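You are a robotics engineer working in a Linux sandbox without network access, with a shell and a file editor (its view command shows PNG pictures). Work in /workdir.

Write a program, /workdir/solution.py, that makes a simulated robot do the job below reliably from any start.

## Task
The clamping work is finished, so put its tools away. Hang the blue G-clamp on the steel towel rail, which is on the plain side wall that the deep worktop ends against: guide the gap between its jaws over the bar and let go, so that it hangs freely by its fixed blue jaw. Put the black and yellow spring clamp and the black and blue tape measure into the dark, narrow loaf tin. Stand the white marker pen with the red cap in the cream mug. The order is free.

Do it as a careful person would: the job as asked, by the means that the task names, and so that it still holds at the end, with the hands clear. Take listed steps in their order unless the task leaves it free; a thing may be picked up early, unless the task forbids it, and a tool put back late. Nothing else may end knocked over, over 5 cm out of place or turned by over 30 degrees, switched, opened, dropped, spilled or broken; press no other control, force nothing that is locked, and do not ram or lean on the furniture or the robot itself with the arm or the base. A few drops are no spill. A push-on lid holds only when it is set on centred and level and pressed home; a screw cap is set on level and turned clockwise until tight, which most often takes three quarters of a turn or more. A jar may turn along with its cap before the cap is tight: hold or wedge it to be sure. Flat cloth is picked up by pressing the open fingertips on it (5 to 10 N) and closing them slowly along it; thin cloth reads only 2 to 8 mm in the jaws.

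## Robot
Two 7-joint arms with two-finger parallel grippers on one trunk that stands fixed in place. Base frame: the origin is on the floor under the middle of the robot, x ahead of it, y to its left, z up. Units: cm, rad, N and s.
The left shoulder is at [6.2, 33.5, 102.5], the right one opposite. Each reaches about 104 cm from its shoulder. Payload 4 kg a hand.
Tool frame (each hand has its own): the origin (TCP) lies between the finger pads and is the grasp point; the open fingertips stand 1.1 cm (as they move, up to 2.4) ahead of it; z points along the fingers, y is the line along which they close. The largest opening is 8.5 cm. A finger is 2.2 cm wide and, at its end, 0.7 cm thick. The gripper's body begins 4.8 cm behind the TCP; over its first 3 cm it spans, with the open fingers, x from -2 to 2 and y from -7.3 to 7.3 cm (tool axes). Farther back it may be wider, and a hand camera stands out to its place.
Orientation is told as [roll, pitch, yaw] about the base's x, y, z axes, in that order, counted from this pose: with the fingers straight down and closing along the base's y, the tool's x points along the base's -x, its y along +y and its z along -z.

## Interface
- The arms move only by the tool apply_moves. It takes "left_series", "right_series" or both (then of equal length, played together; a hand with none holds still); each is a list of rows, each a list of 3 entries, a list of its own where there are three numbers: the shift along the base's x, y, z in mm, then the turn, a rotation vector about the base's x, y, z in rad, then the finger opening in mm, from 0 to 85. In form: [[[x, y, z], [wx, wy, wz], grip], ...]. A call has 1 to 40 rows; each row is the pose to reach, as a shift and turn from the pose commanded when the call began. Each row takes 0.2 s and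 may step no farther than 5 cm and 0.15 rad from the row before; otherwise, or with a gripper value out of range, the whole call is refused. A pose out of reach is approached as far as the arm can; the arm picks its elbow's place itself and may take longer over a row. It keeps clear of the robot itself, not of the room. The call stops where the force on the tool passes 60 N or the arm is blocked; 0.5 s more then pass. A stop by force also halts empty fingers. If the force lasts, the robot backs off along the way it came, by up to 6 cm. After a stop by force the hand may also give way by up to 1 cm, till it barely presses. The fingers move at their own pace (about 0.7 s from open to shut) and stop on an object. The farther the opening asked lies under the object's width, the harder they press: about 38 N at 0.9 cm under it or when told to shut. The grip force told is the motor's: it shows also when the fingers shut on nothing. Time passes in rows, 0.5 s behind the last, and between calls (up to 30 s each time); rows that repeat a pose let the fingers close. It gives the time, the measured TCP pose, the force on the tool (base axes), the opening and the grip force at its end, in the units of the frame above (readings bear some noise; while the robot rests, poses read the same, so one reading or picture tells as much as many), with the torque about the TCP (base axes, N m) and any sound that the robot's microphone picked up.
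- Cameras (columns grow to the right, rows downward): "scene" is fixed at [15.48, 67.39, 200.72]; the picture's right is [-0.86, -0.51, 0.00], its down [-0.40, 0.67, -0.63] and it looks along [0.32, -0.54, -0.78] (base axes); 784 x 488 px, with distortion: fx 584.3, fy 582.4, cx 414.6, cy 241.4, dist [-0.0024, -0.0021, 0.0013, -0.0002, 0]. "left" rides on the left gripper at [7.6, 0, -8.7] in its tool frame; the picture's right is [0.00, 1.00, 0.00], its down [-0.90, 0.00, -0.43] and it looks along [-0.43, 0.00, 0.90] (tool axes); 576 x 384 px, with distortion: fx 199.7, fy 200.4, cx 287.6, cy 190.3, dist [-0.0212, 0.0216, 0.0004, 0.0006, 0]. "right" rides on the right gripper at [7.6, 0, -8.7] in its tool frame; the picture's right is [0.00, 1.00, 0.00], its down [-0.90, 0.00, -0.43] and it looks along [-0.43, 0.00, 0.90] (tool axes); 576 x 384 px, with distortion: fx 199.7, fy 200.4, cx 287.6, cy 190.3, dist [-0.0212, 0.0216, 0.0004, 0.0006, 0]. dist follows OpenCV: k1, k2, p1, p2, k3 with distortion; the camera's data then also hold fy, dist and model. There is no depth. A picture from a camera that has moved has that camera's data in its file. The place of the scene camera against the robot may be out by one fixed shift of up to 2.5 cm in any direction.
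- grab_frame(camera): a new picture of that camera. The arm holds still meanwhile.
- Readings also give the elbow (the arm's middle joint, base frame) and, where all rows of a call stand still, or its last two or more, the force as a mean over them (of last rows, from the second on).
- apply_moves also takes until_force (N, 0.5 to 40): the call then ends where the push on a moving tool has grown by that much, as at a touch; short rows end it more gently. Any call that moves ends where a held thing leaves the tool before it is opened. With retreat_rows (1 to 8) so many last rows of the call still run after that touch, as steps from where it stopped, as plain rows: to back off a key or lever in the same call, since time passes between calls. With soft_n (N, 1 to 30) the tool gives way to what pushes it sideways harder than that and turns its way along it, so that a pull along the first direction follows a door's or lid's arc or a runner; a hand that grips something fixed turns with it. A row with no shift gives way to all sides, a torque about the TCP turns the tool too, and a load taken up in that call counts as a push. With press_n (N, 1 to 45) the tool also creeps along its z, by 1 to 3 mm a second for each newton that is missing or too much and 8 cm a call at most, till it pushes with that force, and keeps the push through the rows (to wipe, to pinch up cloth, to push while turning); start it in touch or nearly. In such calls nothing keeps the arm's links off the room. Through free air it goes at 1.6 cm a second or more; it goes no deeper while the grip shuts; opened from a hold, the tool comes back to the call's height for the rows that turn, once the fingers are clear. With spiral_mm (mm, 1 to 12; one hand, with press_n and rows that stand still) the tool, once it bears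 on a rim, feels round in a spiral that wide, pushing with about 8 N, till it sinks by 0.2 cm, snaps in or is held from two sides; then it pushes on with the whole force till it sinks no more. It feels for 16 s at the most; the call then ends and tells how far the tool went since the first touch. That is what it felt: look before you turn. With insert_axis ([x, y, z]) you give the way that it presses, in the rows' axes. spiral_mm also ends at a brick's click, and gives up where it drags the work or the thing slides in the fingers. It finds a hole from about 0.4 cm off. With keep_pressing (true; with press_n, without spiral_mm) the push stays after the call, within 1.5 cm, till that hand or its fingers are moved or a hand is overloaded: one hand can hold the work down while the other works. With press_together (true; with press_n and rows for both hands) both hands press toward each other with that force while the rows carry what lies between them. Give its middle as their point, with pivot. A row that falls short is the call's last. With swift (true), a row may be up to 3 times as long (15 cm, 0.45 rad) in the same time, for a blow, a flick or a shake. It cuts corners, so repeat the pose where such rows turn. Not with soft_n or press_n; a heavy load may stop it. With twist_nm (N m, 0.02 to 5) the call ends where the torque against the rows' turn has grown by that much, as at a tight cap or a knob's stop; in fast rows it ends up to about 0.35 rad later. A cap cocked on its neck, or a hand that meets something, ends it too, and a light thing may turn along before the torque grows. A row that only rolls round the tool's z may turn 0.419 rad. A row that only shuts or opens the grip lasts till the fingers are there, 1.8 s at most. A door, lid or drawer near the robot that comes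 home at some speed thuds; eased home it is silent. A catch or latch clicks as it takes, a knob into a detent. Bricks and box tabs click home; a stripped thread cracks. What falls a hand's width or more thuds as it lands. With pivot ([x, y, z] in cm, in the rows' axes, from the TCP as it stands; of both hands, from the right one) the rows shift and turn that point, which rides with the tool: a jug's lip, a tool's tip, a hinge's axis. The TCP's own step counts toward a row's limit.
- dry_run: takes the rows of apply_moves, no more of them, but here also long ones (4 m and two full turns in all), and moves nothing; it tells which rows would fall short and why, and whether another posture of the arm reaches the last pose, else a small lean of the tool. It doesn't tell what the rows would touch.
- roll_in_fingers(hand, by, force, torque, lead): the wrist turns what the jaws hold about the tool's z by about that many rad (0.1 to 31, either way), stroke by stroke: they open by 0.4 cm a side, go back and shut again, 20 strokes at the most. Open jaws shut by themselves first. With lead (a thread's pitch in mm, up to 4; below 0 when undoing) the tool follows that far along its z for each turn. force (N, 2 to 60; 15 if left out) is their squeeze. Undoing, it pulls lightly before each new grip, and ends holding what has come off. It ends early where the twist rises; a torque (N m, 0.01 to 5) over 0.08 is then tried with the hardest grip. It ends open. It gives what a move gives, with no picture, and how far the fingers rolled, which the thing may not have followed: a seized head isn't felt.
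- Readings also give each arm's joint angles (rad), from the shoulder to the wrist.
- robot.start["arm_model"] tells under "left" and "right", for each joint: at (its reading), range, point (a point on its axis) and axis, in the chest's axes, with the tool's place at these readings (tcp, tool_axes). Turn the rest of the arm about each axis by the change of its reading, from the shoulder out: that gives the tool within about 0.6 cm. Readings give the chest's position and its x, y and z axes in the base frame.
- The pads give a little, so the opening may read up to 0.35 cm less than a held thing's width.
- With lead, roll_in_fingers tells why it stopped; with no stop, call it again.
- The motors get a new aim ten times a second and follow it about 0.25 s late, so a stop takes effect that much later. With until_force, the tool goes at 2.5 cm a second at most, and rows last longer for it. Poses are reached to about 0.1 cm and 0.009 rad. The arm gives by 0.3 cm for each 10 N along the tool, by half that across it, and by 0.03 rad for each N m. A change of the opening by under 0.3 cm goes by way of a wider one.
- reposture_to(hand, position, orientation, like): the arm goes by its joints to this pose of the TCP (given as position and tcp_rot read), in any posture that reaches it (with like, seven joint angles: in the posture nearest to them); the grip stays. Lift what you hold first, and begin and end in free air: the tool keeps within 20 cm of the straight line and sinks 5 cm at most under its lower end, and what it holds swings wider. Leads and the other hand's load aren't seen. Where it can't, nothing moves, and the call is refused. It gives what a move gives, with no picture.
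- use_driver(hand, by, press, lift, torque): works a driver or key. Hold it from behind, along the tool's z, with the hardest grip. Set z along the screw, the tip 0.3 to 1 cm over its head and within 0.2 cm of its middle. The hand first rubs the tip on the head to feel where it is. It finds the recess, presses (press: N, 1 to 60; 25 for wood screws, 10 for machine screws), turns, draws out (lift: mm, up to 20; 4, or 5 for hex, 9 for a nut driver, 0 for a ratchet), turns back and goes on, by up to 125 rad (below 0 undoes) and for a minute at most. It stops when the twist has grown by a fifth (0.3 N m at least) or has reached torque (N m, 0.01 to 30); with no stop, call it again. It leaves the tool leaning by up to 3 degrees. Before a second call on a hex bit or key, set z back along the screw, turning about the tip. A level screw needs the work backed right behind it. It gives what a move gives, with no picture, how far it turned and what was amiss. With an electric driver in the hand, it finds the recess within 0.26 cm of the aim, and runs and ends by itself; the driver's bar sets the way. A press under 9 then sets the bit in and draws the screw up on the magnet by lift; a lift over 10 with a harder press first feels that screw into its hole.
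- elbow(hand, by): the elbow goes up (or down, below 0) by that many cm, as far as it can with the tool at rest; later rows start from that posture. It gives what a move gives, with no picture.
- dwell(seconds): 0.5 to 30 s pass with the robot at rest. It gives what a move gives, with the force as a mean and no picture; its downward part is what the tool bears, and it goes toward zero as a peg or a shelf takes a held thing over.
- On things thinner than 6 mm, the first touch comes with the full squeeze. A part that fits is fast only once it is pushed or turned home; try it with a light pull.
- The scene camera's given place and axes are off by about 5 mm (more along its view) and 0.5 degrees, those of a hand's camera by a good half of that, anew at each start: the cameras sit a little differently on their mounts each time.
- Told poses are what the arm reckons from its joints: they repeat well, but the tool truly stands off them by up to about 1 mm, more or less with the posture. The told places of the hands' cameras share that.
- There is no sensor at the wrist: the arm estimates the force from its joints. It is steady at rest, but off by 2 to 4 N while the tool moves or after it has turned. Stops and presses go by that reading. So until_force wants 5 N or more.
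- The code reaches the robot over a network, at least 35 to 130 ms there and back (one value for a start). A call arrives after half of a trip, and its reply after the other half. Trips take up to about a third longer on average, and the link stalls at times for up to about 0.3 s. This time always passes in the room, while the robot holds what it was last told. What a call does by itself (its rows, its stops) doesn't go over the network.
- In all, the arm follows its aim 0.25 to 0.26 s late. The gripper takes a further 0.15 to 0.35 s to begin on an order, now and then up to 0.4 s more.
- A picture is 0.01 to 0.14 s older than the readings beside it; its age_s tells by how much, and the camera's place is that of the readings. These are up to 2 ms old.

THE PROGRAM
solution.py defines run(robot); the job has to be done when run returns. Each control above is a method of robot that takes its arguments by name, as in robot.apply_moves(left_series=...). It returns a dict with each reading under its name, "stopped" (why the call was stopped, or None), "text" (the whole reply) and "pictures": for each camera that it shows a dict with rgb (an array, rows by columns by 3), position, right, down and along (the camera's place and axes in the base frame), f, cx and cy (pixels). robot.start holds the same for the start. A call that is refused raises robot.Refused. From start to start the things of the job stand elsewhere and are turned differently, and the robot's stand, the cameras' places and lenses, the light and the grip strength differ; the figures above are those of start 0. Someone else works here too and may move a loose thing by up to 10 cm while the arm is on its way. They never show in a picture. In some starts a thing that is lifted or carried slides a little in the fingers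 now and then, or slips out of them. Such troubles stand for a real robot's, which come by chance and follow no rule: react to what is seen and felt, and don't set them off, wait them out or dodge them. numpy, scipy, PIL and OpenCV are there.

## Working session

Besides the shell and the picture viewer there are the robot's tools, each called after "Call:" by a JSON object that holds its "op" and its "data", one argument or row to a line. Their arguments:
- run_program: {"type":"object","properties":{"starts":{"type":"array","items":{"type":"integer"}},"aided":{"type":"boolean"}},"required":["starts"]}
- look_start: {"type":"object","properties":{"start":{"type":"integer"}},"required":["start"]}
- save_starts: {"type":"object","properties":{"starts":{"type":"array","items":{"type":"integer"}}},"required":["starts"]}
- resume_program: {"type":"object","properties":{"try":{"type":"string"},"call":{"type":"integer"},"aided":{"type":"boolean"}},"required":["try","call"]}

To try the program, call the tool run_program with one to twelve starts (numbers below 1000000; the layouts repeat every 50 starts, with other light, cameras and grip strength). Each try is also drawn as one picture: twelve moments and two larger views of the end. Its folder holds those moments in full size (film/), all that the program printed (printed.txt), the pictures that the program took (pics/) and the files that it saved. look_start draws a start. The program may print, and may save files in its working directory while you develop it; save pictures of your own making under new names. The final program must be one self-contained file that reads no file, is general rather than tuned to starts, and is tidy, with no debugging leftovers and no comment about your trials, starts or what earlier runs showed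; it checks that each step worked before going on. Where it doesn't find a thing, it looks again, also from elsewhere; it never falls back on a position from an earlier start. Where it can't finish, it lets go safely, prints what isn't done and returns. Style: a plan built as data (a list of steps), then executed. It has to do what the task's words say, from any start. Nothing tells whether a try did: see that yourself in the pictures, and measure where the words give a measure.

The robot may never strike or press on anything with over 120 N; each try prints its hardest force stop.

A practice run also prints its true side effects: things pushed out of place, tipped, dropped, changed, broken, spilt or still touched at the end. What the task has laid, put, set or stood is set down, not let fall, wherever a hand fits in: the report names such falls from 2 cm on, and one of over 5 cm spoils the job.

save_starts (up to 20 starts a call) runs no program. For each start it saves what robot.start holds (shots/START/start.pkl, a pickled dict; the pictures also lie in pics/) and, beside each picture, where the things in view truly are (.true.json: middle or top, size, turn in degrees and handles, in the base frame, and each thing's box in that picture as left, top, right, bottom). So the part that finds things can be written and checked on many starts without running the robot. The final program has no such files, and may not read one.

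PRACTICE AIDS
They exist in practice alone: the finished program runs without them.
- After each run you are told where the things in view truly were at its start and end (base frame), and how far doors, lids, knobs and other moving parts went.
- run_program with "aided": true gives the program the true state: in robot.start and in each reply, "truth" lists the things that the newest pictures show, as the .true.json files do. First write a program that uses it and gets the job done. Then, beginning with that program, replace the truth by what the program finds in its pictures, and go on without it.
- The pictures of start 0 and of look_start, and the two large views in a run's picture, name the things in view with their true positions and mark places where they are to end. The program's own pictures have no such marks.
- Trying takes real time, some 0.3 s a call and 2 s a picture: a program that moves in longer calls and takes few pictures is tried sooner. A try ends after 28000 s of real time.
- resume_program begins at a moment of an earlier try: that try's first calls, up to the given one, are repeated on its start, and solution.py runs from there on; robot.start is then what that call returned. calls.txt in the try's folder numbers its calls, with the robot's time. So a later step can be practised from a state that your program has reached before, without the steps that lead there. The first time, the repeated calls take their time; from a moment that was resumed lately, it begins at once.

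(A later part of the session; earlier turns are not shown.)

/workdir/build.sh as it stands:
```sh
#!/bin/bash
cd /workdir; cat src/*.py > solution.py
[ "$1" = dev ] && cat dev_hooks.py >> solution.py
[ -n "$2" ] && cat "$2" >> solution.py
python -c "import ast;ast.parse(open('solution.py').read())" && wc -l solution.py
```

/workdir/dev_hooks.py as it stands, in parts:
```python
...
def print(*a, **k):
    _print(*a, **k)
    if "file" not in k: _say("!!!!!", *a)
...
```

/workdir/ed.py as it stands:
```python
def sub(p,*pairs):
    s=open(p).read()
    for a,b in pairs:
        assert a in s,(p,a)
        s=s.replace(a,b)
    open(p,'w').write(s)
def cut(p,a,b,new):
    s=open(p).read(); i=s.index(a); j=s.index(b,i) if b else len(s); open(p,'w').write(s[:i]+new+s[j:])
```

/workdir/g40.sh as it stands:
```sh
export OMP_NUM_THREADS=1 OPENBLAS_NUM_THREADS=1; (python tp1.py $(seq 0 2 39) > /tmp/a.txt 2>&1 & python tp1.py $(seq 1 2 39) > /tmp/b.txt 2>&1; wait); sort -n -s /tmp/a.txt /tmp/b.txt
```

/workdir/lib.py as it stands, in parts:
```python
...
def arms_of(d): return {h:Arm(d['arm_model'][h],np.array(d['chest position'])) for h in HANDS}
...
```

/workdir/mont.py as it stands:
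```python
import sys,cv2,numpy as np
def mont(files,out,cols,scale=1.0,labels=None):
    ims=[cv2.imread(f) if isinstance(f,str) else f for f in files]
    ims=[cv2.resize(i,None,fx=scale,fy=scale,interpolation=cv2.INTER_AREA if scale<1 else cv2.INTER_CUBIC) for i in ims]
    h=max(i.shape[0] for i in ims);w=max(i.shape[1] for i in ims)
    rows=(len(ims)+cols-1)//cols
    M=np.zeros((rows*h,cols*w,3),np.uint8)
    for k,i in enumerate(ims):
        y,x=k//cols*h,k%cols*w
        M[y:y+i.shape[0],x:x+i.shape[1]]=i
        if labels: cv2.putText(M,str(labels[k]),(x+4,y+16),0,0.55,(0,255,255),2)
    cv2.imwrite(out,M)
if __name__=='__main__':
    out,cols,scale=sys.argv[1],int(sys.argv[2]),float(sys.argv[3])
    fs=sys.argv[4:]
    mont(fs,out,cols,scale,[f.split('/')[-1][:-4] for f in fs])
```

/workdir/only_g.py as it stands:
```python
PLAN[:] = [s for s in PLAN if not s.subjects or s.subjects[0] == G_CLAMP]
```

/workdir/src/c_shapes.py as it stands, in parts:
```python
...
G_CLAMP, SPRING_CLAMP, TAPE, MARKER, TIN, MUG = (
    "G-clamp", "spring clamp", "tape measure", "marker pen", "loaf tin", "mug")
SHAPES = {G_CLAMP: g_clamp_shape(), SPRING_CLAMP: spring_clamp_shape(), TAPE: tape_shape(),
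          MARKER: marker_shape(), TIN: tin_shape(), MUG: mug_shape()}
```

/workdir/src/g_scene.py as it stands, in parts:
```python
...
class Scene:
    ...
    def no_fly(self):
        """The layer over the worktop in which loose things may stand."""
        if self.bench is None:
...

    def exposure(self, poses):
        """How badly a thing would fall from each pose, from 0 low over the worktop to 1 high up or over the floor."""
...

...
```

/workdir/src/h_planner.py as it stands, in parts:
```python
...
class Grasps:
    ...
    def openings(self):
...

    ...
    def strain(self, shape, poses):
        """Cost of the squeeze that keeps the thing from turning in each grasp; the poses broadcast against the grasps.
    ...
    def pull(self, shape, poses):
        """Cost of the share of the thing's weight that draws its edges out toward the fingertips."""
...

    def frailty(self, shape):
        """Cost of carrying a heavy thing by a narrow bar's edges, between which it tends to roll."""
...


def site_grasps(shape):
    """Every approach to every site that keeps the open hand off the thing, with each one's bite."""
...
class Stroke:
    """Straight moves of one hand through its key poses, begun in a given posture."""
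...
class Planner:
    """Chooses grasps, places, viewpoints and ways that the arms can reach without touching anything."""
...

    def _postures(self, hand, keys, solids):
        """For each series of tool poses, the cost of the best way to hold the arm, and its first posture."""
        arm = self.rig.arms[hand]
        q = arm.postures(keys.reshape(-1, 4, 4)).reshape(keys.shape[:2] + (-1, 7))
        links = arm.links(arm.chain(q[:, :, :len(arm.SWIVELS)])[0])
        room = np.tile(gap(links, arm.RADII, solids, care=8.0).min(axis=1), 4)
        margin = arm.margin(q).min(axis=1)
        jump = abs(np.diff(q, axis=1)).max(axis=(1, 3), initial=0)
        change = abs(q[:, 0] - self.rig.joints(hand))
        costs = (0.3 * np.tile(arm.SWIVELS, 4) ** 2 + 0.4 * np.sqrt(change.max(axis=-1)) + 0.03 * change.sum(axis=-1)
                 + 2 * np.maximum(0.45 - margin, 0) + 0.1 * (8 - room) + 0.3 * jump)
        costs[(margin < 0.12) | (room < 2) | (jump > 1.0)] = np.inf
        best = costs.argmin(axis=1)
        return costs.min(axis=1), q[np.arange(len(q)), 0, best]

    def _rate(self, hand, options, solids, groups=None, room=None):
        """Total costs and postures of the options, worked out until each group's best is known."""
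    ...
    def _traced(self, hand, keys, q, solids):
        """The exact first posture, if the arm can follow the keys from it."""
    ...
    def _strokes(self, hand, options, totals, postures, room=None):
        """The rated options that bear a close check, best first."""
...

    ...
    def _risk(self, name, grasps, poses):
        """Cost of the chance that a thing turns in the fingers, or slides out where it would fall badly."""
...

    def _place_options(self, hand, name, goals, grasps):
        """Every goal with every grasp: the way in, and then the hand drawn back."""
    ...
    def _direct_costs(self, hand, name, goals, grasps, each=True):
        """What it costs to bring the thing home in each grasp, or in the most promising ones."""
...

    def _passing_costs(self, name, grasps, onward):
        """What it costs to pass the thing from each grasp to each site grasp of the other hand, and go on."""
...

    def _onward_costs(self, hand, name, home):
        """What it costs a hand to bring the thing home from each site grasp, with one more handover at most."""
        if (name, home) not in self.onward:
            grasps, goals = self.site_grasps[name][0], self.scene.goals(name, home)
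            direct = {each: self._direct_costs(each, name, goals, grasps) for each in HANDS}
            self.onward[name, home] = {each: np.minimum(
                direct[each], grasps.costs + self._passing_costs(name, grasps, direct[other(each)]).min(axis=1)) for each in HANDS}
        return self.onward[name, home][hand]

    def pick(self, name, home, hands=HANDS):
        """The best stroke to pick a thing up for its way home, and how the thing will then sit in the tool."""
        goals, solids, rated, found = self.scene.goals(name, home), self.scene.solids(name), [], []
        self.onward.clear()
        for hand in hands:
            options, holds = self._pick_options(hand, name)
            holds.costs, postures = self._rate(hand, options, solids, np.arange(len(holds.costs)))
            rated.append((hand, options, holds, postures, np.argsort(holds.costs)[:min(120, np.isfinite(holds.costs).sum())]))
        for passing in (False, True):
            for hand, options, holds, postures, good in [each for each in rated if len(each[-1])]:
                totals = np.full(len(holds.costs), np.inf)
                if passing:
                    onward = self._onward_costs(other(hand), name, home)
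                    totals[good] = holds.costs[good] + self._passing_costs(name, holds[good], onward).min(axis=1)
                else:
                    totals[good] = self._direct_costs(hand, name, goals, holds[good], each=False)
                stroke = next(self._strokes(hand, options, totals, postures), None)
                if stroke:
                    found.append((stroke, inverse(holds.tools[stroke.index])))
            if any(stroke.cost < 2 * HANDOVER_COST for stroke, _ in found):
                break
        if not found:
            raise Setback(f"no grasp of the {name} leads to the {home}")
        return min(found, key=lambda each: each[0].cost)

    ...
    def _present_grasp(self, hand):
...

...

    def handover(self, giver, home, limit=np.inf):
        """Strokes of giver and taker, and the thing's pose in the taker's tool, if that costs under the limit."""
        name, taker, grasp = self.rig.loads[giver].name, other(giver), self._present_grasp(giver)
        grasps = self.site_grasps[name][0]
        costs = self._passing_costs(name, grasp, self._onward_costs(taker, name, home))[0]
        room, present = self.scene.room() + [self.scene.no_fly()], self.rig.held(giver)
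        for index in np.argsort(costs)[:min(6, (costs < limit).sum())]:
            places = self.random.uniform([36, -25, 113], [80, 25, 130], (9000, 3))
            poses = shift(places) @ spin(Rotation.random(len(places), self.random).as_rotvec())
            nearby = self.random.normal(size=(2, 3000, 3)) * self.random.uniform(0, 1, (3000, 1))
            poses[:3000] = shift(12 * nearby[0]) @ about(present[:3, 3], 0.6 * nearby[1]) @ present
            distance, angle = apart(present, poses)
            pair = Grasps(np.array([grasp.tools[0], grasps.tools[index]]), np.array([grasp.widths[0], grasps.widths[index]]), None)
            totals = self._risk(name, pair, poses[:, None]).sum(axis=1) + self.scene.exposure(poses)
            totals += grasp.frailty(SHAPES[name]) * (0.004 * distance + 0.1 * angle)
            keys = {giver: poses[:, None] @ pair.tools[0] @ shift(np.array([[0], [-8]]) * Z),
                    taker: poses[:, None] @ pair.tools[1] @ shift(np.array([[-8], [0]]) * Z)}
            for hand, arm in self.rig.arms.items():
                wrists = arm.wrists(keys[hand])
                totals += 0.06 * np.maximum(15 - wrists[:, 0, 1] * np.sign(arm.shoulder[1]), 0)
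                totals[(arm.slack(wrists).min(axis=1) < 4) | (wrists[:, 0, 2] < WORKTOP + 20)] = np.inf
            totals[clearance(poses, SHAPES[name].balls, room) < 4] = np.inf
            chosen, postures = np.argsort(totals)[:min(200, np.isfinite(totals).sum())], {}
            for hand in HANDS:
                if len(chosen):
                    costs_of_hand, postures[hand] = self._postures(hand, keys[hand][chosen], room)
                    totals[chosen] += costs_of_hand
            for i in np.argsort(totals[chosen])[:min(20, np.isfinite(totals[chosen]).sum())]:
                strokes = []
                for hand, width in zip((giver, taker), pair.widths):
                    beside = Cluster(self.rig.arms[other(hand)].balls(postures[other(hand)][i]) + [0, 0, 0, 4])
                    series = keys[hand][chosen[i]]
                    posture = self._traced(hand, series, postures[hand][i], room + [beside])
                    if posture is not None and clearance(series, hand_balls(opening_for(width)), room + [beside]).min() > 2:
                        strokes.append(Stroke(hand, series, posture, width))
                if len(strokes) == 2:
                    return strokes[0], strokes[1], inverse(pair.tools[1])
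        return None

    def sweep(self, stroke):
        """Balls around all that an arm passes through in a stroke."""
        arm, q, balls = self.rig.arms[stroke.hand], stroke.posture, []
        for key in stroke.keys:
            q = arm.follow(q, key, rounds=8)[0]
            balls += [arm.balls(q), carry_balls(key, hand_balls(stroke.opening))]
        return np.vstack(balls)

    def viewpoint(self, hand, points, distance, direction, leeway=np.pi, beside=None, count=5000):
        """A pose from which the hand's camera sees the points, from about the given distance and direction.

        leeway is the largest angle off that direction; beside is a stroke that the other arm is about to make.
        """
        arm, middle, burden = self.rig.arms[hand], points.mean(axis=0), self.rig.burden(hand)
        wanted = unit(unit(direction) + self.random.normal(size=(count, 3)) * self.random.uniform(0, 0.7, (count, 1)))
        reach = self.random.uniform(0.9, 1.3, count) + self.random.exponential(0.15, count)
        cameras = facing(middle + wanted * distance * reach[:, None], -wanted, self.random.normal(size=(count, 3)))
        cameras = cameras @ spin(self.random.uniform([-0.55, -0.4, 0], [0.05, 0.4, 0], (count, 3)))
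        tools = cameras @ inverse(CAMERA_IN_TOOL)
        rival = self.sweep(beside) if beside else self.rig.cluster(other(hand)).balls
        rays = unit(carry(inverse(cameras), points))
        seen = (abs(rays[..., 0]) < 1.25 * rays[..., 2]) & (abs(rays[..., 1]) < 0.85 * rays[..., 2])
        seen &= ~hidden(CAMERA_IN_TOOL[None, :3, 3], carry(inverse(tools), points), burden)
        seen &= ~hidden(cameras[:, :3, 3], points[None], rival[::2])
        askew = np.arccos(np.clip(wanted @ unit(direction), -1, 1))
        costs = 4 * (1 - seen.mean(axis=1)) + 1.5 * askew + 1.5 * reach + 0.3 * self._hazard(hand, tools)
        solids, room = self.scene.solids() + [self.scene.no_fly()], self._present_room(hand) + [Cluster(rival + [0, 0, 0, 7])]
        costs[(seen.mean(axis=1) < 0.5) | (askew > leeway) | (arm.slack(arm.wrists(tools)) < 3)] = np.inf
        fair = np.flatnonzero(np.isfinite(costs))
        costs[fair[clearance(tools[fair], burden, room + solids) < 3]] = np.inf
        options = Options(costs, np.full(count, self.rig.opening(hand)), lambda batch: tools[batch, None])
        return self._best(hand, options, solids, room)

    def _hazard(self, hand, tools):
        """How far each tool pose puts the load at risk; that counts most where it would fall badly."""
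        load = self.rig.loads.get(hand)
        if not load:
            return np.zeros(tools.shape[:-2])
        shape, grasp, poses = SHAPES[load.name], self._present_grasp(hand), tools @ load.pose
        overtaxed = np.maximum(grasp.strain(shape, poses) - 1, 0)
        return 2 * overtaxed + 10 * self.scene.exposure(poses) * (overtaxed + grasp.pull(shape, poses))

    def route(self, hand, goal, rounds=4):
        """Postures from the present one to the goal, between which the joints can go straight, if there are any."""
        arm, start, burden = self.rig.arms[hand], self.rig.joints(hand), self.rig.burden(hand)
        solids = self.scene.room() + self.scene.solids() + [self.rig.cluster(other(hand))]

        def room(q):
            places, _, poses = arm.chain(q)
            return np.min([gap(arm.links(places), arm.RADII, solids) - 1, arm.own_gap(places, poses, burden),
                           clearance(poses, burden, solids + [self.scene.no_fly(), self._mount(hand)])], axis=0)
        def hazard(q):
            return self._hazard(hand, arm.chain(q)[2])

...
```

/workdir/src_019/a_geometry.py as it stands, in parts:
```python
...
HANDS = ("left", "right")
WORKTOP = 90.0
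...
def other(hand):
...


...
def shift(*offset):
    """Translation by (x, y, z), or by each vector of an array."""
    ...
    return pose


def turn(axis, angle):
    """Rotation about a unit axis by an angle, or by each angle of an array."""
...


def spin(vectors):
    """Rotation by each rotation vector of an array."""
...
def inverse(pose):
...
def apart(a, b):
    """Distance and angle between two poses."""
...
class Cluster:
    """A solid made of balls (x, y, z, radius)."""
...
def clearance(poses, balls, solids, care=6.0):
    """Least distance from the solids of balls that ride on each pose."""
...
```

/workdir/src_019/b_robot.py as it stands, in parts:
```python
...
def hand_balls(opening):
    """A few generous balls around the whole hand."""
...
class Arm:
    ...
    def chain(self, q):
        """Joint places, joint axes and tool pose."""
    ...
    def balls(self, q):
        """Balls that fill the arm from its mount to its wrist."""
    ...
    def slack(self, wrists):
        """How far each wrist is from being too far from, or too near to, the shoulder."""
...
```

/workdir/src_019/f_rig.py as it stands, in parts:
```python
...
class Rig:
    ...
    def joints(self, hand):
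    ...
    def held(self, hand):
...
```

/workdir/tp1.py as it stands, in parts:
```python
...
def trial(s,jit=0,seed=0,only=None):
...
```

```bash
cd /workdir && cat > e4.py <<'E'
from ed import *
p='src/h_planner.py'
sub(p,
('''    def _postures(self, hand, keys, solids):
        """For each series of tool poses, the cost of the best way to hold the arm, and its first posture."""
''','''    def _postures(self, hand, keys, solids, origin=None):
        """For each series of tool poses, the cost of the best way to hold the arm, and its first posture.

        origin is the posture that a load is carried from or to, if that is not the present one.
        """
'''),
('''        change = abs(q[:, 0] - self.rig.joints(hand))
        costs = (0.3 * np.tile(arm.SWIVELS, 4) ** 2 + 0.4 * np.sqrt(change.max(axis=-1)) + 0.03 * change.sum(axis=-1)
''','''        change = abs(q[:, 0] - (self.rig.joints(hand) if origin is None else origin))
        toil = 0.12 if origin is not None or hand in self.rig.loads else 0.03
        costs = (0.3 * np.tile(arm.SWIVELS, 4) ** 2 + 0.4 * np.sqrt(change.max(axis=-1)) + toil * change.sum(axis=-1)
'''),
("0.3 * self._hazard(hand, tools)","0.3 * self._present_hazard(hand, tools)"),
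("return self._hazard(hand, arm.chain(q)[2])","return self._present_hazard(hand, arm.chain(q)[2])"))
cut(p,'    def handover(self','    def sweep(self','''    def handover(self, giver, home, limit=np.inf):
        """Strokes of giver and taker, and the thing's pose in the taker's tool, if that costs under the limit."""
        name, taker = self.rig.loads[giver].name, other(giver)
        grasps, goals, found = self.site_grasps[name][0], self.scene.goals(name, home), []
        direct, indirect = self._onward_costs(taker, name, home)
        costs = self._passing_costs(name, self._present_grasp(giver), np.minimum(direct, indirect))[0]
        for index in np.argsort(costs)[:min(10, (costs < limit).sum())]:
            options = self._place_options(taker, name, goals, grasps[[index]])
            placing = next(self._strokes(taker, options, *self._rate(taker, options, self.scene.solids(name))), None)
            if placing or np.isfinite(indirect[index]):
                strokes = self._meeting(giver, grasps[[index]], placing if direct[index] < indirect[index] else None)
                if strokes:
                    found.append((costs[index] + strokes[0].cost, *strokes, inverse(grasps.tools[index])))
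            if len(found) == 3:
                break
        return min(found, key=lambda each: each[0])[1:] if found else None

    def _meeting_poses(self, present, final, count=12000):
        """Random poses for a thing between the arms: any way up, as it is held now, or as it is to end."""
        spread = self.random.uniform(0, 1, (count, 1)) * self.random.normal(size=(2, count, 3))
        poses = spin(1.5 * spread[0]) @ present
        poses[::2] = turn(Z, self.random.uniform(0, 2 * np.pi, count // 2)) @ spin(0.6 * spread[0, ::2]) @ final
        poses[:, :3, 3] = self.random.uniform([45, -25, 110], [85, 25, 130], (count, 3))
        poses[1::6, :3, 3] = present[:3, 3] + 12 * spread[1, 1::6]
        return poses

    def _meeting(self, giver, taking, placing):
        """Strokes in which the giver offers its load and the taker grasps it, well placed for the stroke that follows."""
        name, taker, present = self.rig.loads[giver].name, other(giver), self.rig.held(giver)
        grasps = {giver: self._present_grasp(giver), taker: taking}
        origins = {giver: self.rig.joints(giver), taker: placing.posture if placing else None}
        poses = self._meeting_poses(present, placing.keys[3] @ inverse(taking.tools[0]) if placing else present)
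        room, keys, postures = self.scene.room() + [self.scene.no_fly()], {}, {}
        distance, angle = apart(present, poses)
        totals = 3 * self.scene.exposure(poses) + grasps[giver].frailty(SHAPES[name]) * (0.004 * distance + 0.1 * angle)
        for hand, backs in ((giver, [[0], [-8]]), (taker, [[-8], [0]])):
            arm, keys[hand] = self.rig.arms[hand], poses[:, None] @ grasps[hand].tools @ shift(backs * Z)
            wrists = arm.wrists(keys[hand])
            totals += self._risk(name, grasps[hand], poses) + 0.06 * np.maximum(15 - wrists[:, 0, 1] * np.sign(arm.shoulder[1]), 0)
            totals[(arm.slack(wrists).min(axis=1) < 4) | (wrists[:, 0, 2] < WORKTOP + 16)] = np.inf
        totals[clearance(poses, SHAPES[name].balls, room) < 4] = np.inf
        chosen = np.argsort(totals)[:400]
        for hand, origin in origins.items():
            costs, postures[hand] = self._postures(hand, keys[hand][chosen], room, origin)
            if origin is not None:
                tools = self.rig.arms[hand].chain(np.linspace(origin, postures[hand], 9))[2]
                costs += 0.3 * self._hazard(name, grasps[hand], tools).mean(axis=0)
            totals[chosen] += costs
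        for i in np.argsort(totals[chosen])[:min(30, np.isfinite(totals[chosen]).sum())]:
            strokes = []
            for hand, grasp in grasps.items():
                solids = room + [Cluster(self.rig.arms[other(hand)].balls(postures[other(hand)][i]) + [0, 0, 0, 4])]
                series = keys[hand][chosen[i]]
                posture = self._traced(hand, series, postures[hand][i], solids)
                if posture is not None and clearance(series, hand_balls(grasp.openings[0]), solids).min() > 2:
                    strokes.append(Stroke(hand, series, posture, grasp.widths[0], totals[chosen[i]]))
            if len(strokes) == 2:
                return strokes
        return None

''')
cut(p,'    def _onward_costs(self','    def pick(self','''    def _onward_costs(self, hand, name, home):
        """What it costs a hand to bring the thing home from each site grasp: by itself, and with one more handover."""
        if (name, home) not in self.onward:
            grasps, goals = self.site_grasps[name][0], self.scene.goals(name, home)
            direct = {each: self._direct_costs(each, name, goals, grasps) for each in HANDS}
            self.onward[name, home] = {each: (
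                direct[each], grasps.costs + self._passing_costs(name, grasps, direct[other(each)]).min(axis=1)) for each in HANDS}
        return self.onward[name, home][hand]

''')
sub(p,("onward = self._onward_costs(other(hand), name, home)","onward = np.minimum(*self._onward_costs(other(hand), name, home))"))
cut(p,'    def _hazard(self','    def route(self','''    def _hazard(self, name, grasp, tools):
        """How far each tool pose puts a held thing at risk; that counts most where it would fall badly."""
        shape, poses = SHAPES[name], tools @ inverse(grasp.tools[0])
        overtaxed = np.maximum(grasp.strain(shape, poses) - 1, 0)
        return 2 * overtaxed + 10 * self.scene.exposure(poses) * (overtaxed + grasp.pull(shape, poses))

    def _present_hazard(self, hand, tools):
        load = self.rig.loads.get(hand)
        return self._hazard(load.name, self._present_grasp(hand), tools) if load else np.zeros(tools.shape[:-2])

''')
E
python e4.py; ONLY=G- ./g40.sh | cut -c1-220
```

```text
0 | G-:R(-0.4,1 y) l24 r0 c7.1 >L(7.1,3 z) e0.0 put l80 c1.6 sk0 v2 10s | N7/0,d0.0 N9/9,d0.2
1 | G-:L(-3.6,-0 x) l30 r0 c12.6 >R(7.1,3 z) e1.0 put l80 c2.3 sk0 v2 10s | N32/2,d0.0 N9/9,d0.3
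2 | G-:R(-3.6,-0 x) l30 r0 c9.3 rear65 >L(7.3,3 z) e0.0 put l92 c1.9 sk0 v1 7s | N13/0,d0.0 N9/9,d0.0
3 | G-:R(0.4,1 y) l0 r0 c5.6 >L(7.1,3 z) e0.0 put l80 c1.5 sk0 v5 13s | N5/0,d0.0 N13/13,d0.2
4 | G-:R(0.2,1 y) l12 r0 c6.7 put l72 c5.7 sk-25 v4 9s | N4/1,d0.3
5 | G-:L(0.6,1 y) l24 r0 c6.6 >R(6.5,3 z) e1.0 put l20 c2.2 sk0 v1 9s | N7/3,d0.1 N13/13,d1.0
6 | G-:L(0.4,1 y) l0 r0 c5.4 >R(6.5,3 z) e1.0 put l8 c2.2 sk0 v1 11s | N5/1,d0.1 N11/11,d1.0
7 | G-:L(0.4,1 y) l0 r0 c5.1 >R(6.5,3 z) e0.0 put l8 c2.2 sk0 v3 18s | N5/0,d0.0 N17/13,d1.0
8 | G-:L(0.4,1 y) l0 r0 c5.2 >R(6.5,3 z) e0.2 put l8 c2.2 sk0 v3 25s | N5/0,d0.0 N19/14,d1.0
9 | G-:L(0.4,1 y) l0 r0 c5.1 >R(6.5,3 z) e0.0 put l20 c2.1 sk0 v3 56s | N5/0,d0.0 N25/17,d1.0
10 | G-:L(0.6,1 y) l12 r0 c5.8 >R(6.5,3 z) e0.0 put l20 c2.4 sk0 v2 18s | N6/0,d0.0 N19/16,d0.9
11 | G-:L(0.4,1 y) l0 r0 c5.4 >R(6.5,3 z) e0.0 put l20 c2.3 sk0 v2 13s | N5/0,d0.0 N18/14,d0.9
12 | G-:R(0.2,1 y) l12 r0 c6.3 put l72 c5.1 sk-25 v4 8s | N4/1,d0.3
13 | G-:R(-0.4,1 y) l36 r0 c9.6 put l69 c6.5 sk-32 v2 8s | N5/2,d0.4
14 | G-:R(0.4,1 y) l0 r0 c5.9 >L(7.3,3 z) e0.0 put l92 c2.2 sk0 v4 15s | N5/0,d0.0 N8/8,d0.0
15 | G-:L(0.4,1 y) l0 r0 c4.7 put l88 c3.8 sk-35 v2 4s | N5/1,d0.2
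16 | G-:R(0.4,1 y) l0 r0 c5.4 >L(7.1,3 z) e0.0 put l80 c1.6 sk0 v3 15s | N5/0,d0.0 N9/9,d0.2
17 | G-:R(-3.6,0 x) l42 r0 c12.1 rear65 >L(0.4,1 y) e0.3 >R(7.1,3 z) e0.0 put l80 c1.6 sk0 v5 12s | N13/13,d0.0 N1/0,d0.0 N8/8,d0.3
18 | G-:L(0.4,1 y) l0 r0 c5.4 >R(6.5,3 z) e1.0 put l20 c2.3 sk0 v1 11s | N5/1,d0.1 N10/10,d0.9
19 | G-:R(0.4,1 y) l0 r0 c6.1 >L(7.3,3 z) e0.0 put l92 c2.4 sk0 v3 13s | N5/0,d0.0 N9/9,d0.0
20 | G-:L(-0.4,1 y) l36 r0 c8.0 >R(7.1,3 z) e0.5 put l80 c2.0 sk0 v4 12s | N5/0,d0.0 N29/9,d0.2
21 | G-:R(-0.4,1 y) l12 r0 c6.0 put l72 c4.7 sk-25 v4 8s | N8/3,d0.3
22 | G-:R(0.4,1 y) l0 r0 c9.0 >L(7.3,3 z) e0.0 >R(-0.2,1 y) e0.0 put l88 c3.5 sk25 v5 27s | N5/0,d0.0 N29/0,d0.0 N3/3,d0.3
23 | G-:R(0.4,1 y) l0 r0 c6.1 >L(7.1,3 z) e0.0 put l80 c2.2 sk0 v4 13s | N5/0,d0.0 N11/11,d0.2
24 | G-:L(0.4,1 y) l0 r0 c5.4 >R(6.5,3 z) e1.0 put l20 c2.2 sk0 v2 13s | N5/1,d0.1 N17/17,d1.0
25 | G-:L(0.4,1 y) l0 r0 c5.2 >R(7.1,3 z) e0.0 put l80 c2.1 sk0 v4 16s | N5/0,d0.0 N29/8,d0.2
26 | G-:L(0.4,1 y) l0 r0 c5.2 >R(6.5,3 z) e1.0 put l20 c1.9 sk0 v2 12s | N5/2,d0.0 N14/14,d1.0
27 | G-:L(0.4,1 y) l0 r0 c5.5 >R(7.1,3 z) e0.2 put l80 c2.1 sk0 v5 18s | N5/0,d0.0 N29/10,d0.2
28 | G-:L(0.4,1 y) l0 r0 c4.8 >R(6.5,3 z) e1.0 put l20 c1.8 sk0 v3 17s | N5/1,d0.2 N15/15,d1.0
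29 | G-:R(0.4,1 y) l0 r0 c6.2 >L(7.3,3 z) e0.0 put l82 c2.7 sk0 v5 17s | N5/0,d0.0 N3/3,d0.2
30 | G-:R(-0.4,1 y) l12 r0 c6.1 put l72 c4.5 sk-25 v3 8s | N8/1,d0.3
31 | G-:L(-0.4,1 y) l36 r0 c8.1 >R(7.0,3 z) e0.0 put l68 c2.2 sk0 v5 12s | N5/0,d0.0 N28/12,d0.4
32 | G-:R(0.4,1 y) l0 r0 c9.1 >L(7.3,3 z) e0.2 >R(0.4,1 y) e0.5 put l88 c3.8 sk25 v3 13s | N5/0,d0.0 N29/0,d0.0 N1/1,d0.1
33 | G-:L(-0.4,1 y) l36 r0 c8.1 >R(7.0,3 z) e0.0 put l68 c2.1 sk0 v3 10s | N5/0,d0.0 N28/12,d0.4
34 | G-:L(-0.4,1 y) l24 r0 c6.6 >R(7.1,3 z) e0.2 put l80 c2.1 sk0 v5 11s | N7/0,d0.0 N29/10,d0.2
35 | G-:L(0.4,1 y) l0 r0 c5.1 >R(7.0,3 z) e0.0 put l68 c2.3 sk0 v5 14s | N5/0,d0.0 N28/12,d0.4
36 | G-:R(0.6,1 y) l24 r0 c6.7 put l94 c4.7 sk-12 v2 5s | N7/4,d0.2
37 | G-:L(-0.4,1 y) l36 r0 c8.0 >R(7.1,3 z) e0.0 put l80 c2.2 sk0 v5 13s | N5/0,d0.0 N29/12,d0.2
38 | G-:L(0.4,1 y) l0 r0 c5.3 >R(6.5,3 z) e0.0 put l8 c2.3 sk0 v3 15s | N5/0,d0.0 N17/15,d1.0
39 | G-:L(0.6,1 y) l12 r0 c5.8 >R(6.5,3 z) e1.0 put l20 c1.9 sk0 v2 10s | N6/2,d0.1 N14/14,d1.0
```

```bash
cd /workdir && cat > t10.py <<'E'
from tp1 import *
_m=Planner._meeting; _r=Planner.route
def meeting(pl,giver,taking,placing):
    t=time.time(); s=_m(pl,giver,taking,placing)
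    if s:
        P=s[1].keys[1]@inverse(taking.tools[0]); a=pl.rig.arms[s[1].hand]
        hz=pl._hazard(G_CLAMP,taking,a.chain(np.linspace(placing.posture,s[1].posture,9))[2]) if placing else None
        print(' meet',taking.tools[0][:3,2],taking.tools[0][2,1],'c%.1f'%s[0].cost,P[:3,3].round(0),'up',P[2,:3],'taker z',s[1].keys[1][:3,2],'\n   q',s[1].posture,'goal',placing and placing.posture, hz, '%.1fs'%(time.time()-t))
    return s
def route(pl,h,goal,rounds=4):
    t=time.time(); r=_r(pl,h,goal,rounds)
    if h in pl.rig.loads and r is not None:
        print(' route',h,rounds,len(r),'maxhaz %.1f'%pl._present_hazard(h,pl.rig.arms[h].chain(np.linspace(r[:-1],r[1:],12))[2]).max(),'%.1fs'%(time.time()-t), r[0],r[-1])
    return r
Planner._meeting=meeting; Planner.route=route
for s in sys.argv[1:]: trial(int(s),only=[G_CLAMP])
E
python t10.py 9 25 7; python - <<'E'
from lib import *
d,T=load(0); a=arms_of(d)['right']; print(a.low,a.high)
E
```

```text
 meet [-0.1  -0.99 -0.  ] -0.9999999999979999 c7.6 [ 73.  21. 123.] up [-0.97  0.11  0.2 ] taker z [ 0.18  0.98 -0.01] 
   q [ 0.19  0.82  0.    1.21  1.41 -1.23 -1.29] goal [0.77 0.42 0.   1.95 1.46 1.44 0.78] [ 0.    0.   14.32 37.27 21.73  7.12  4.47  1.92  1.03] 0.3s
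 meet [-0.91 -0.41 -0.  ] -0.9999999999979999 c7.4 [ 77.  25. 111.] up [0.07 0.85 0.52] taker z [ 0.39  0.83 -0.41] 
   q [ 0.34  0.62 -0.    1.15 -1.18  0.78  0.82] goal [0.3  0.31 0.   1.26 0.31 1.41 2.04] [ 0.    0.    0.    0.    2.88 11.26 15.65  4.63  5.68] 0.3s
 meet [-0.31 -0.95 -0.  ] -0.9999999999979999 c9.4 [ 74.  21. 129.] up [-0.92  0.22 -0.33] taker z [0.3  0.95 0.07] 
   q [ 0.19  0.75  0.    1.23  1.29 -1.15 -0.74] goal [0.73 0.32 0.   1.85 1.28 1.31 1.02] [ 0.    0.    9.53 28.81 13.4   7.8   6.56  7.76  6.51] 0.3s
 route left 4 3 maxhaz 0.0 0.4s [ 0.19  0.81  0.    0.68 -0.    1.53  0.56] [-0.18  0.54 -0.    1.37 -1.13  0.83 -0.11]
 route right 1 3 maxhaz 9.9 9.4s [ 0.44  0.79  0.03  0.95 -1.14  0.72  0.73] [0.3  0.31 0.   1.26 0.31 1.41 2.04]
 route right 4 4 maxhaz 8.1 33.0s [ 0.44  0.79  0.03  0.95 -1.14  0.72  0.73] [0.3  0.31 0.   1.26 0.31 1.41 2.04]
9 | G-:L(0.4,1 y) l0 r0 c5.1 >R(6.5,3 z) e0.0 put l20 c2.1 sk0 v3 52s | N5/0,d0.0 N25/17,d1.0
 meet [-0.91 -0.41 -0.  ] -0.9999999999979999 c9.5 [ 58. -20. 119.] up [ 0.58  0.69 -0.42] taker z [ 0.52  0.26 -0.81] 
   q [ 1.47 -0.17  1.15  1.18  0.05  1.42  1.01] goal [0.24 0.2  0.   1.4  0.3  1.36 2.08] [0.   0.   0.   0.   0.54 1.93 3.34 4.75 6.13] 0.3s
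 meet [-0.1  -0.99 -0.  ] -0.9999999999979999 c8.5 [ 83.   6. 120.] up [-0.92 -0.07  0.37] taker z [0.82 0.55 0.17] 
   q [ 0.42  0.73  0.    1.87  0.18 -1.21 -0.48] goal [0.77 0.33 0.   2.1  1.47 1.43 0.72] [ 0.    0.    5.92 30.35 46.94 45.41 13.24  1.72  0.59] 0.3s
 meet [-0.98 -0.21 -0.  ] -0.9999999999979999 c8.5 [ 81.   0. 123.] up [0.17 0.88 0.45] taker z [ 0.48  0.81 -0.35] 
   q [-0.09  0.56 -0.    0.92 -1.15  1.19  0.82] goal [0.11 0.29 0.   1.23 0.11 1.53 2.25] [ 0.    0.    0.    0.    0.    1.19  9.09 18.45 28.1 ] 0.3s
 route left 4 3 maxhaz 0.1 0.4s [ 0.2   0.74 -0.    0.8  -0.    1.6   0.57] [-0.09  0.72 -0.36  0.97 -0.85  0.75  1.34]
 route right 1 4 maxhaz 8.1 1.0s [ 0.45  0.81  0.    1.58  0.17 -1.   -0.5 ] [ 0.78  0.44  0.    1.92 -1.69 -1.44 -2.35]
 route right 4 4 maxhaz 8.1 3.1s [ 0.45  0.81  0.    1.58  0.17 -1.   -0.5 ] [ 0.78  0.44  0.    1.92 -1.69 -1.44 -2.35]
25 | G-:L(0.4,1 y) l0 r0 c5.2 >R(7.1,3 z) e0.0 put l80 c2.1 sk0 v4 15s | N5/0,d0.0 N29/8,d0.2
 route left 1 4 maxhaz 0.2 0.7s [ 0.12  0.62  0.    1.03 -0.    1.5   1.99] [ 1.16  1.01  0.    1.17 -1.47 -1.36  1.02]
 meet [-0.91 -0.41 -0.  ] -0.9999999999979999 c6.8 [ 61. -13. 111.] up [0.64 0.77 0.01] taker z [ 0.4   0.18 -0.9 ] 
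   q [ 0.31  0.17  0.    1.09 -0.05  1.42  0.1 ] goal [0.35 0.15 0.   1.47 0.32 1.38 1.97] [0. 0. 0. 0. 0. 0. 0. 0. 0.] 0.3s
 meet [-0.98 -0.21 -0.  ] -0.9999999999979999 c4.9 [ 65.  20. 118.] up [0.47 0.81 0.35] taker z [ 0.35  0.69 -0.63] 
   q [ 0.44  0.44 -0.    0.85 -0.56  1.14  0.24] goal [0.21 0.22 0.   1.32 0.12 1.52 2.15] [0.   0.   0.   0.   0.   0.   0.   2.89 6.58] 0.3s
 meet [-0.1  -0.99 -0.  ] -0.9999999999979999 c10.8 [ 67.  24. 127.] up [-0.81 -0.23  0.53] taker z [0.29 0.9  0.32] 
   q [ 0.43  0.77  0.    1.69  0.78 -1.41 -1.08] goal [0.86 0.2  0.   1.97 1.24 1.43 0.98] [ 0.    0.   16.83 40.49 42.74  6.11  2.83  0.8   2.03] 0.3s
 route left 4 3 maxhaz 0.0 0.5s [ 0.12  0.62  0.    1.03 -0.    1.5   1.99] [-1.06  0.65 -1.42  1.72 -0.4   0.32  2.18]
 route right 1 3 maxhaz 1.7 1.2s [ 0.51  0.56  0.    0.82 -0.53  1.03  0.22] [0.21 0.22 0.   1.32 0.12 1.52 2.15]
 route right 4 3 maxhaz 1.7 1.5s [ 0.51  0.56  0.    0.82 -0.53  1.03  0.22] [0.21 0.22 0.   1.32 0.12 1.52 2.15]
7 | G-:L(0.4,1 y) l0 r0 c5.1 >R(6.5,3 z) e0.0 put l8 c2.2 sk0 v3 16s | N5/0,d0.0 N17/13,d1.0
[-3.05 -2.2  -3.05  0.03 -3.05 -2.04 -3.05] [3.05 2.2  3.05 2.53 3.05 2.04 3.05]
```

```bash
cd /workdir && cat > e4.py <<'E'
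from ed import *
p='src/h_planner.py'
sub(p,("totals = 3 * self.scene.exposure(poses) +","totals = 1.5 * self.scene.exposure(poses) +"),
("""            totals += self._risk(name, grasps[hand], poses) + 0.06 * np.maximum(15 - wrists[:, 0, 1] * np.sign(arm.shoulder[1]), 0)
""","""            totals += 2 * self._risk(name, grasps[hand], poses) + 0.05 * np.maximum(15 - wrists[:, 0, 1] * np.sign(arm.shoulder[1]), 0)
"""),
("uniform([45, -25, 110], [85, 25, 130]","uniform([36, -30, 108], [82, 30, 130]"),
("np.argsort(costs)[:min(10, (costs < limit).sum())]","np.argsort(costs)[:min(14, (costs < limit).sum())]"),
("if len(found) == 3:","if len(found) == 6:"),
("costs += 0.3 * self._hazard(name","costs += 0.4 * self._hazard(name"))
E
python e4.py; ONLY=G- ./g40.sh | cut -c1-220; ./build.sh dev only_g.py
```

```text
0 | G-:R(-0.4,1 y) l24 r0 c7.1 >L(7.1,3 z) e0.0 put l80 c1.6 sk0 v4 13s | N7/0,d0.0 N9/9,d0.2
1 | G-:L(-3.6,-0 x) l30 r0 c12.6 >R(7.1,3 z) e1.0 put l80 c2.1 sk0 v2 13s | N32/4,d0.0 N9/9,d0.3
2 | G-:R(-3.6,-0 x) l30 r0 c9.3 rear65 >L(7.4,3 z) e0.0 put l94 c2.4 sk0 v3 7s | N13/0,d0.0 N7/7,d0.0
3 | G-:R(0.4,1 y) l0 r0 c5.6 >L(7.1,3 z) e0.0 put l80 c1.7 sk0 v3 15s | N5/0,d0.0 N8/8,d0.4
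4 | G-:R(0.2,1 y) l12 r0 c6.7 put l72 c5.7 sk-25 v4 9s | N4/1,d0.3
5 | G-:L(0.6,1 y) l24 r0 c6.6 >R(6.5,3 z) e1.0 put l20 c2.3 sk0 v2 9s | N7/4,d0.2 N13/13,d1.0
6 | G-:L(0.4,1 y) l0 r0 c5.4 >R(6.5,3 z) e1.0 put l8 c2.3 sk0 v2 12s | N5/2,d0.2 N11/11,d1.0
7 | G-:L(0.4,1 y) l0 r0 c5.1 >R(6.5,3 z) e1.0 put l8 c2.3 sk0 v3 14s | N5/1,d0.2 N10/10,d1.0
8 | G-:L(0.4,1 y) l0 r0 c5.2 >R(6.5,3 z) e1.0 put l8 c1.9 sk0 v2 12s | N5/2,d0.0 N10/10,d1.0
9 | G-:L(0.4,1 y) l0 r0 c5.1 >R(6.5,3 z) e1.0 put l8 c1.9 sk0 v2 10s | N5/1,d0.2 N10/10,d1.0
10 | G-:L(0.6,1 y) l12 r0 c5.8 FAIL route 26s | N6/0,d0.0
11 | G-:L(0.4,1 y) l0 r0 c5.4 >R(6.5,3 z) e1.0 put l8 c2.2 sk0 v3 10s | N5/1,d0.0 N10/10,d1.0
12 | G-:R(0.2,1 y) l12 r0 c6.3 put l72 c5.1 sk-25 v4 6s | N4/1,d0.3
13 | G-:R(-0.4,1 y) l36 r0 c9.6 put l69 c6.5 sk-32 v2 5s | N5/2,d0.4
14 | G-:R(0.4,1 y) l0 r0 c5.9 >L(7.1,3 z) e0.0 put l80 c2.1 sk0 v4 13s | N5/0,d0.0 N8/8,d0.2
15 | G-:L(0.4,1 y) l0 r0 c4.7 put l88 c3.8 sk-35 v2 3s | N5/1,d0.2
16 | G-:R(0.4,1 y) l0 r0 c5.4 >L(7.1,3 z) e0.0 put l80 c1.7 sk0 v3 13s | N5/0,d0.0 N8/8,d0.2
17 | G-:R(-3.6,0 x) l42 r0 c12.1 rear65 >L(0.4,1 y) e1.0 >R(7.3,3 z) e0.0 put l92 c1.7 sk0 v4 10s | N13/1,d0.1 N1/1,d0.0 N8/8,d0.1
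18 | G-:L(0.4,1 y) l0 r0 c5.4 >R(6.5,3 z) e1.0 put l8 c2.3 sk0 v2 10s | N5/1,d0.0 N11/11,d1.0
19 | G-:R(0.4,1 y) l0 r0 c6.1 >L(7.3,3 z) e0.0 put l92 c2.4 sk0 v3 12s | N5/0,d0.0 N12/12,d0.0
20 | G-:L(-0.4,1 y) l36 r0 c8.0 >R(7.1,3 z) e0.5 put l80 c2.0 sk0 v4 12s | N5/0,d0.0 N29/11,d0.2
21 | G-:R(-0.4,1 y) l12 r0 c6.0 put l72 c4.7 sk-25 v4 7s | N8/3,d0.3
22 | G-:R(0.4,1 y) l0 r0 c9.0 >L(7.1,3 z) e0.1 >R(0.4,1 y) e0.0 put l88 c3.6 sk25 v5 17s | N5/0,d0.0 N29/0,d0.0 N2/2,d0.2
23 | G-:R(0.4,1 y) l0 r0 c6.1 >L(7.3,3 z) e0.0 put l92 c2.5 sk0 v3 11s | N5/0,d0.0 N8/8,d0.0
24 | G-:L(0.4,1 y) l0 r0 c5.4 >R(6.5,3 z) e1.0 put l20 c2.2 sk0 v1 9s | N5/2,d0.3 N10/10,d1.0
25 | G-:L(0.4,1 y) l0 r0 c5.2 >R(6.5,3 z) e1.0 put l8 c1.9 sk0 v3 11s | N5/1,d0.0 N10/10,d1.0
26 | G-:L(0.4,1 y) l0 r0 c5.2 >R(6.5,3 z) e1.0 put l20 c2.4 sk0 v3 14s | N5/2,d0.4 N13/13,d0.9
27 | G-:L(0.4,1 y) l0 r0 c5.5 >R(6.5,3 z) e1.0 put l8 c1.9 sk0 v2 12s | N5/1,d0.2 N10/10,d1.0
28 | G-:L(0.4,1 y) l0 r0 c4.8 >R(6.5,3 z) e1.0 put l20 c1.7 sk0 v3 13s | N5/1,d0.2 N11/11,d1.0
29 | G-:R(0.4,1 y) l0 r0 c6.2 >L(7.1,3 z) e0.0 put l80 c2.5 sk0 v3 14s | N5/0,d0.0 N9/9,d0.2
30 | G-:R(-0.4,1 y) l12 r0 c6.1 put l72 c4.5 sk-25 v3 6s | N8/1,d0.3
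31 | G-:L(-0.4,1 y) l36 r0 c8.1 >R(7.0,3 z) e0.2 put l68 c2.4 sk0 v5 12s | N5/0,d0.0 N28/12,d0.4
32 | G-:R(0.4,1 y) l0 r0 c9.1 >L(7.3,3 z) e0.2 >R(0.8,1 y) e0.4 put l91 c3.8 sk25 v5 21s | N5/0,d0.0 N29/0,d0.0 N1/1,d0.0
33 | G-:L(-0.4,1 y) l36 r0 c8.1 >R(7.1,3 z) e0.0 put l80 c2.0 sk0 v4 11s | N5/0,d0.0 N29/8,d0.2
34 | G-:L(-0.4,1 y) l24 r0 c6.6 >R(6.5,3 z) e1.0 put l20 c2.0 sk0 v2 9s | N7/2,d0.0 N11/11,d0.9
35 | G-:L(0.4,1 y) l0 r0 c5.1 >R(6.5,3 z) e1.0 put l20 c2.0 sk0 v2 10s | N5/2,d0.0 N12/12,d0.9
36 | G-:R(0.6,1 y) l24 r0 c6.7 put l94 c4.7 sk-12 v2 6s | N7/4,d0.2
37 | G-:L(-0.4,1 y) l36 r0 c8.0 >R(7.1,3 z) e0.2 put l80 c2.2 sk0 v6 15s | N5/3,d0.0 N29/15,d0.2
38 | G-:L(0.4,1 y) l0 r0 c5.3 >R(6.5,3 z) e1.0 put l8 c2.1 sk0 v2 11s | N5/2,d0.3 N10/10,d1.0
39 | G-:L(0.6,1 y) l12 r0 c5.8 >R(6.5,3 z) e1.0 put l20 c2.4 sk0 v1 9s | N6/2,d0.2 N10/10,d0.9
2233 solution.py
```

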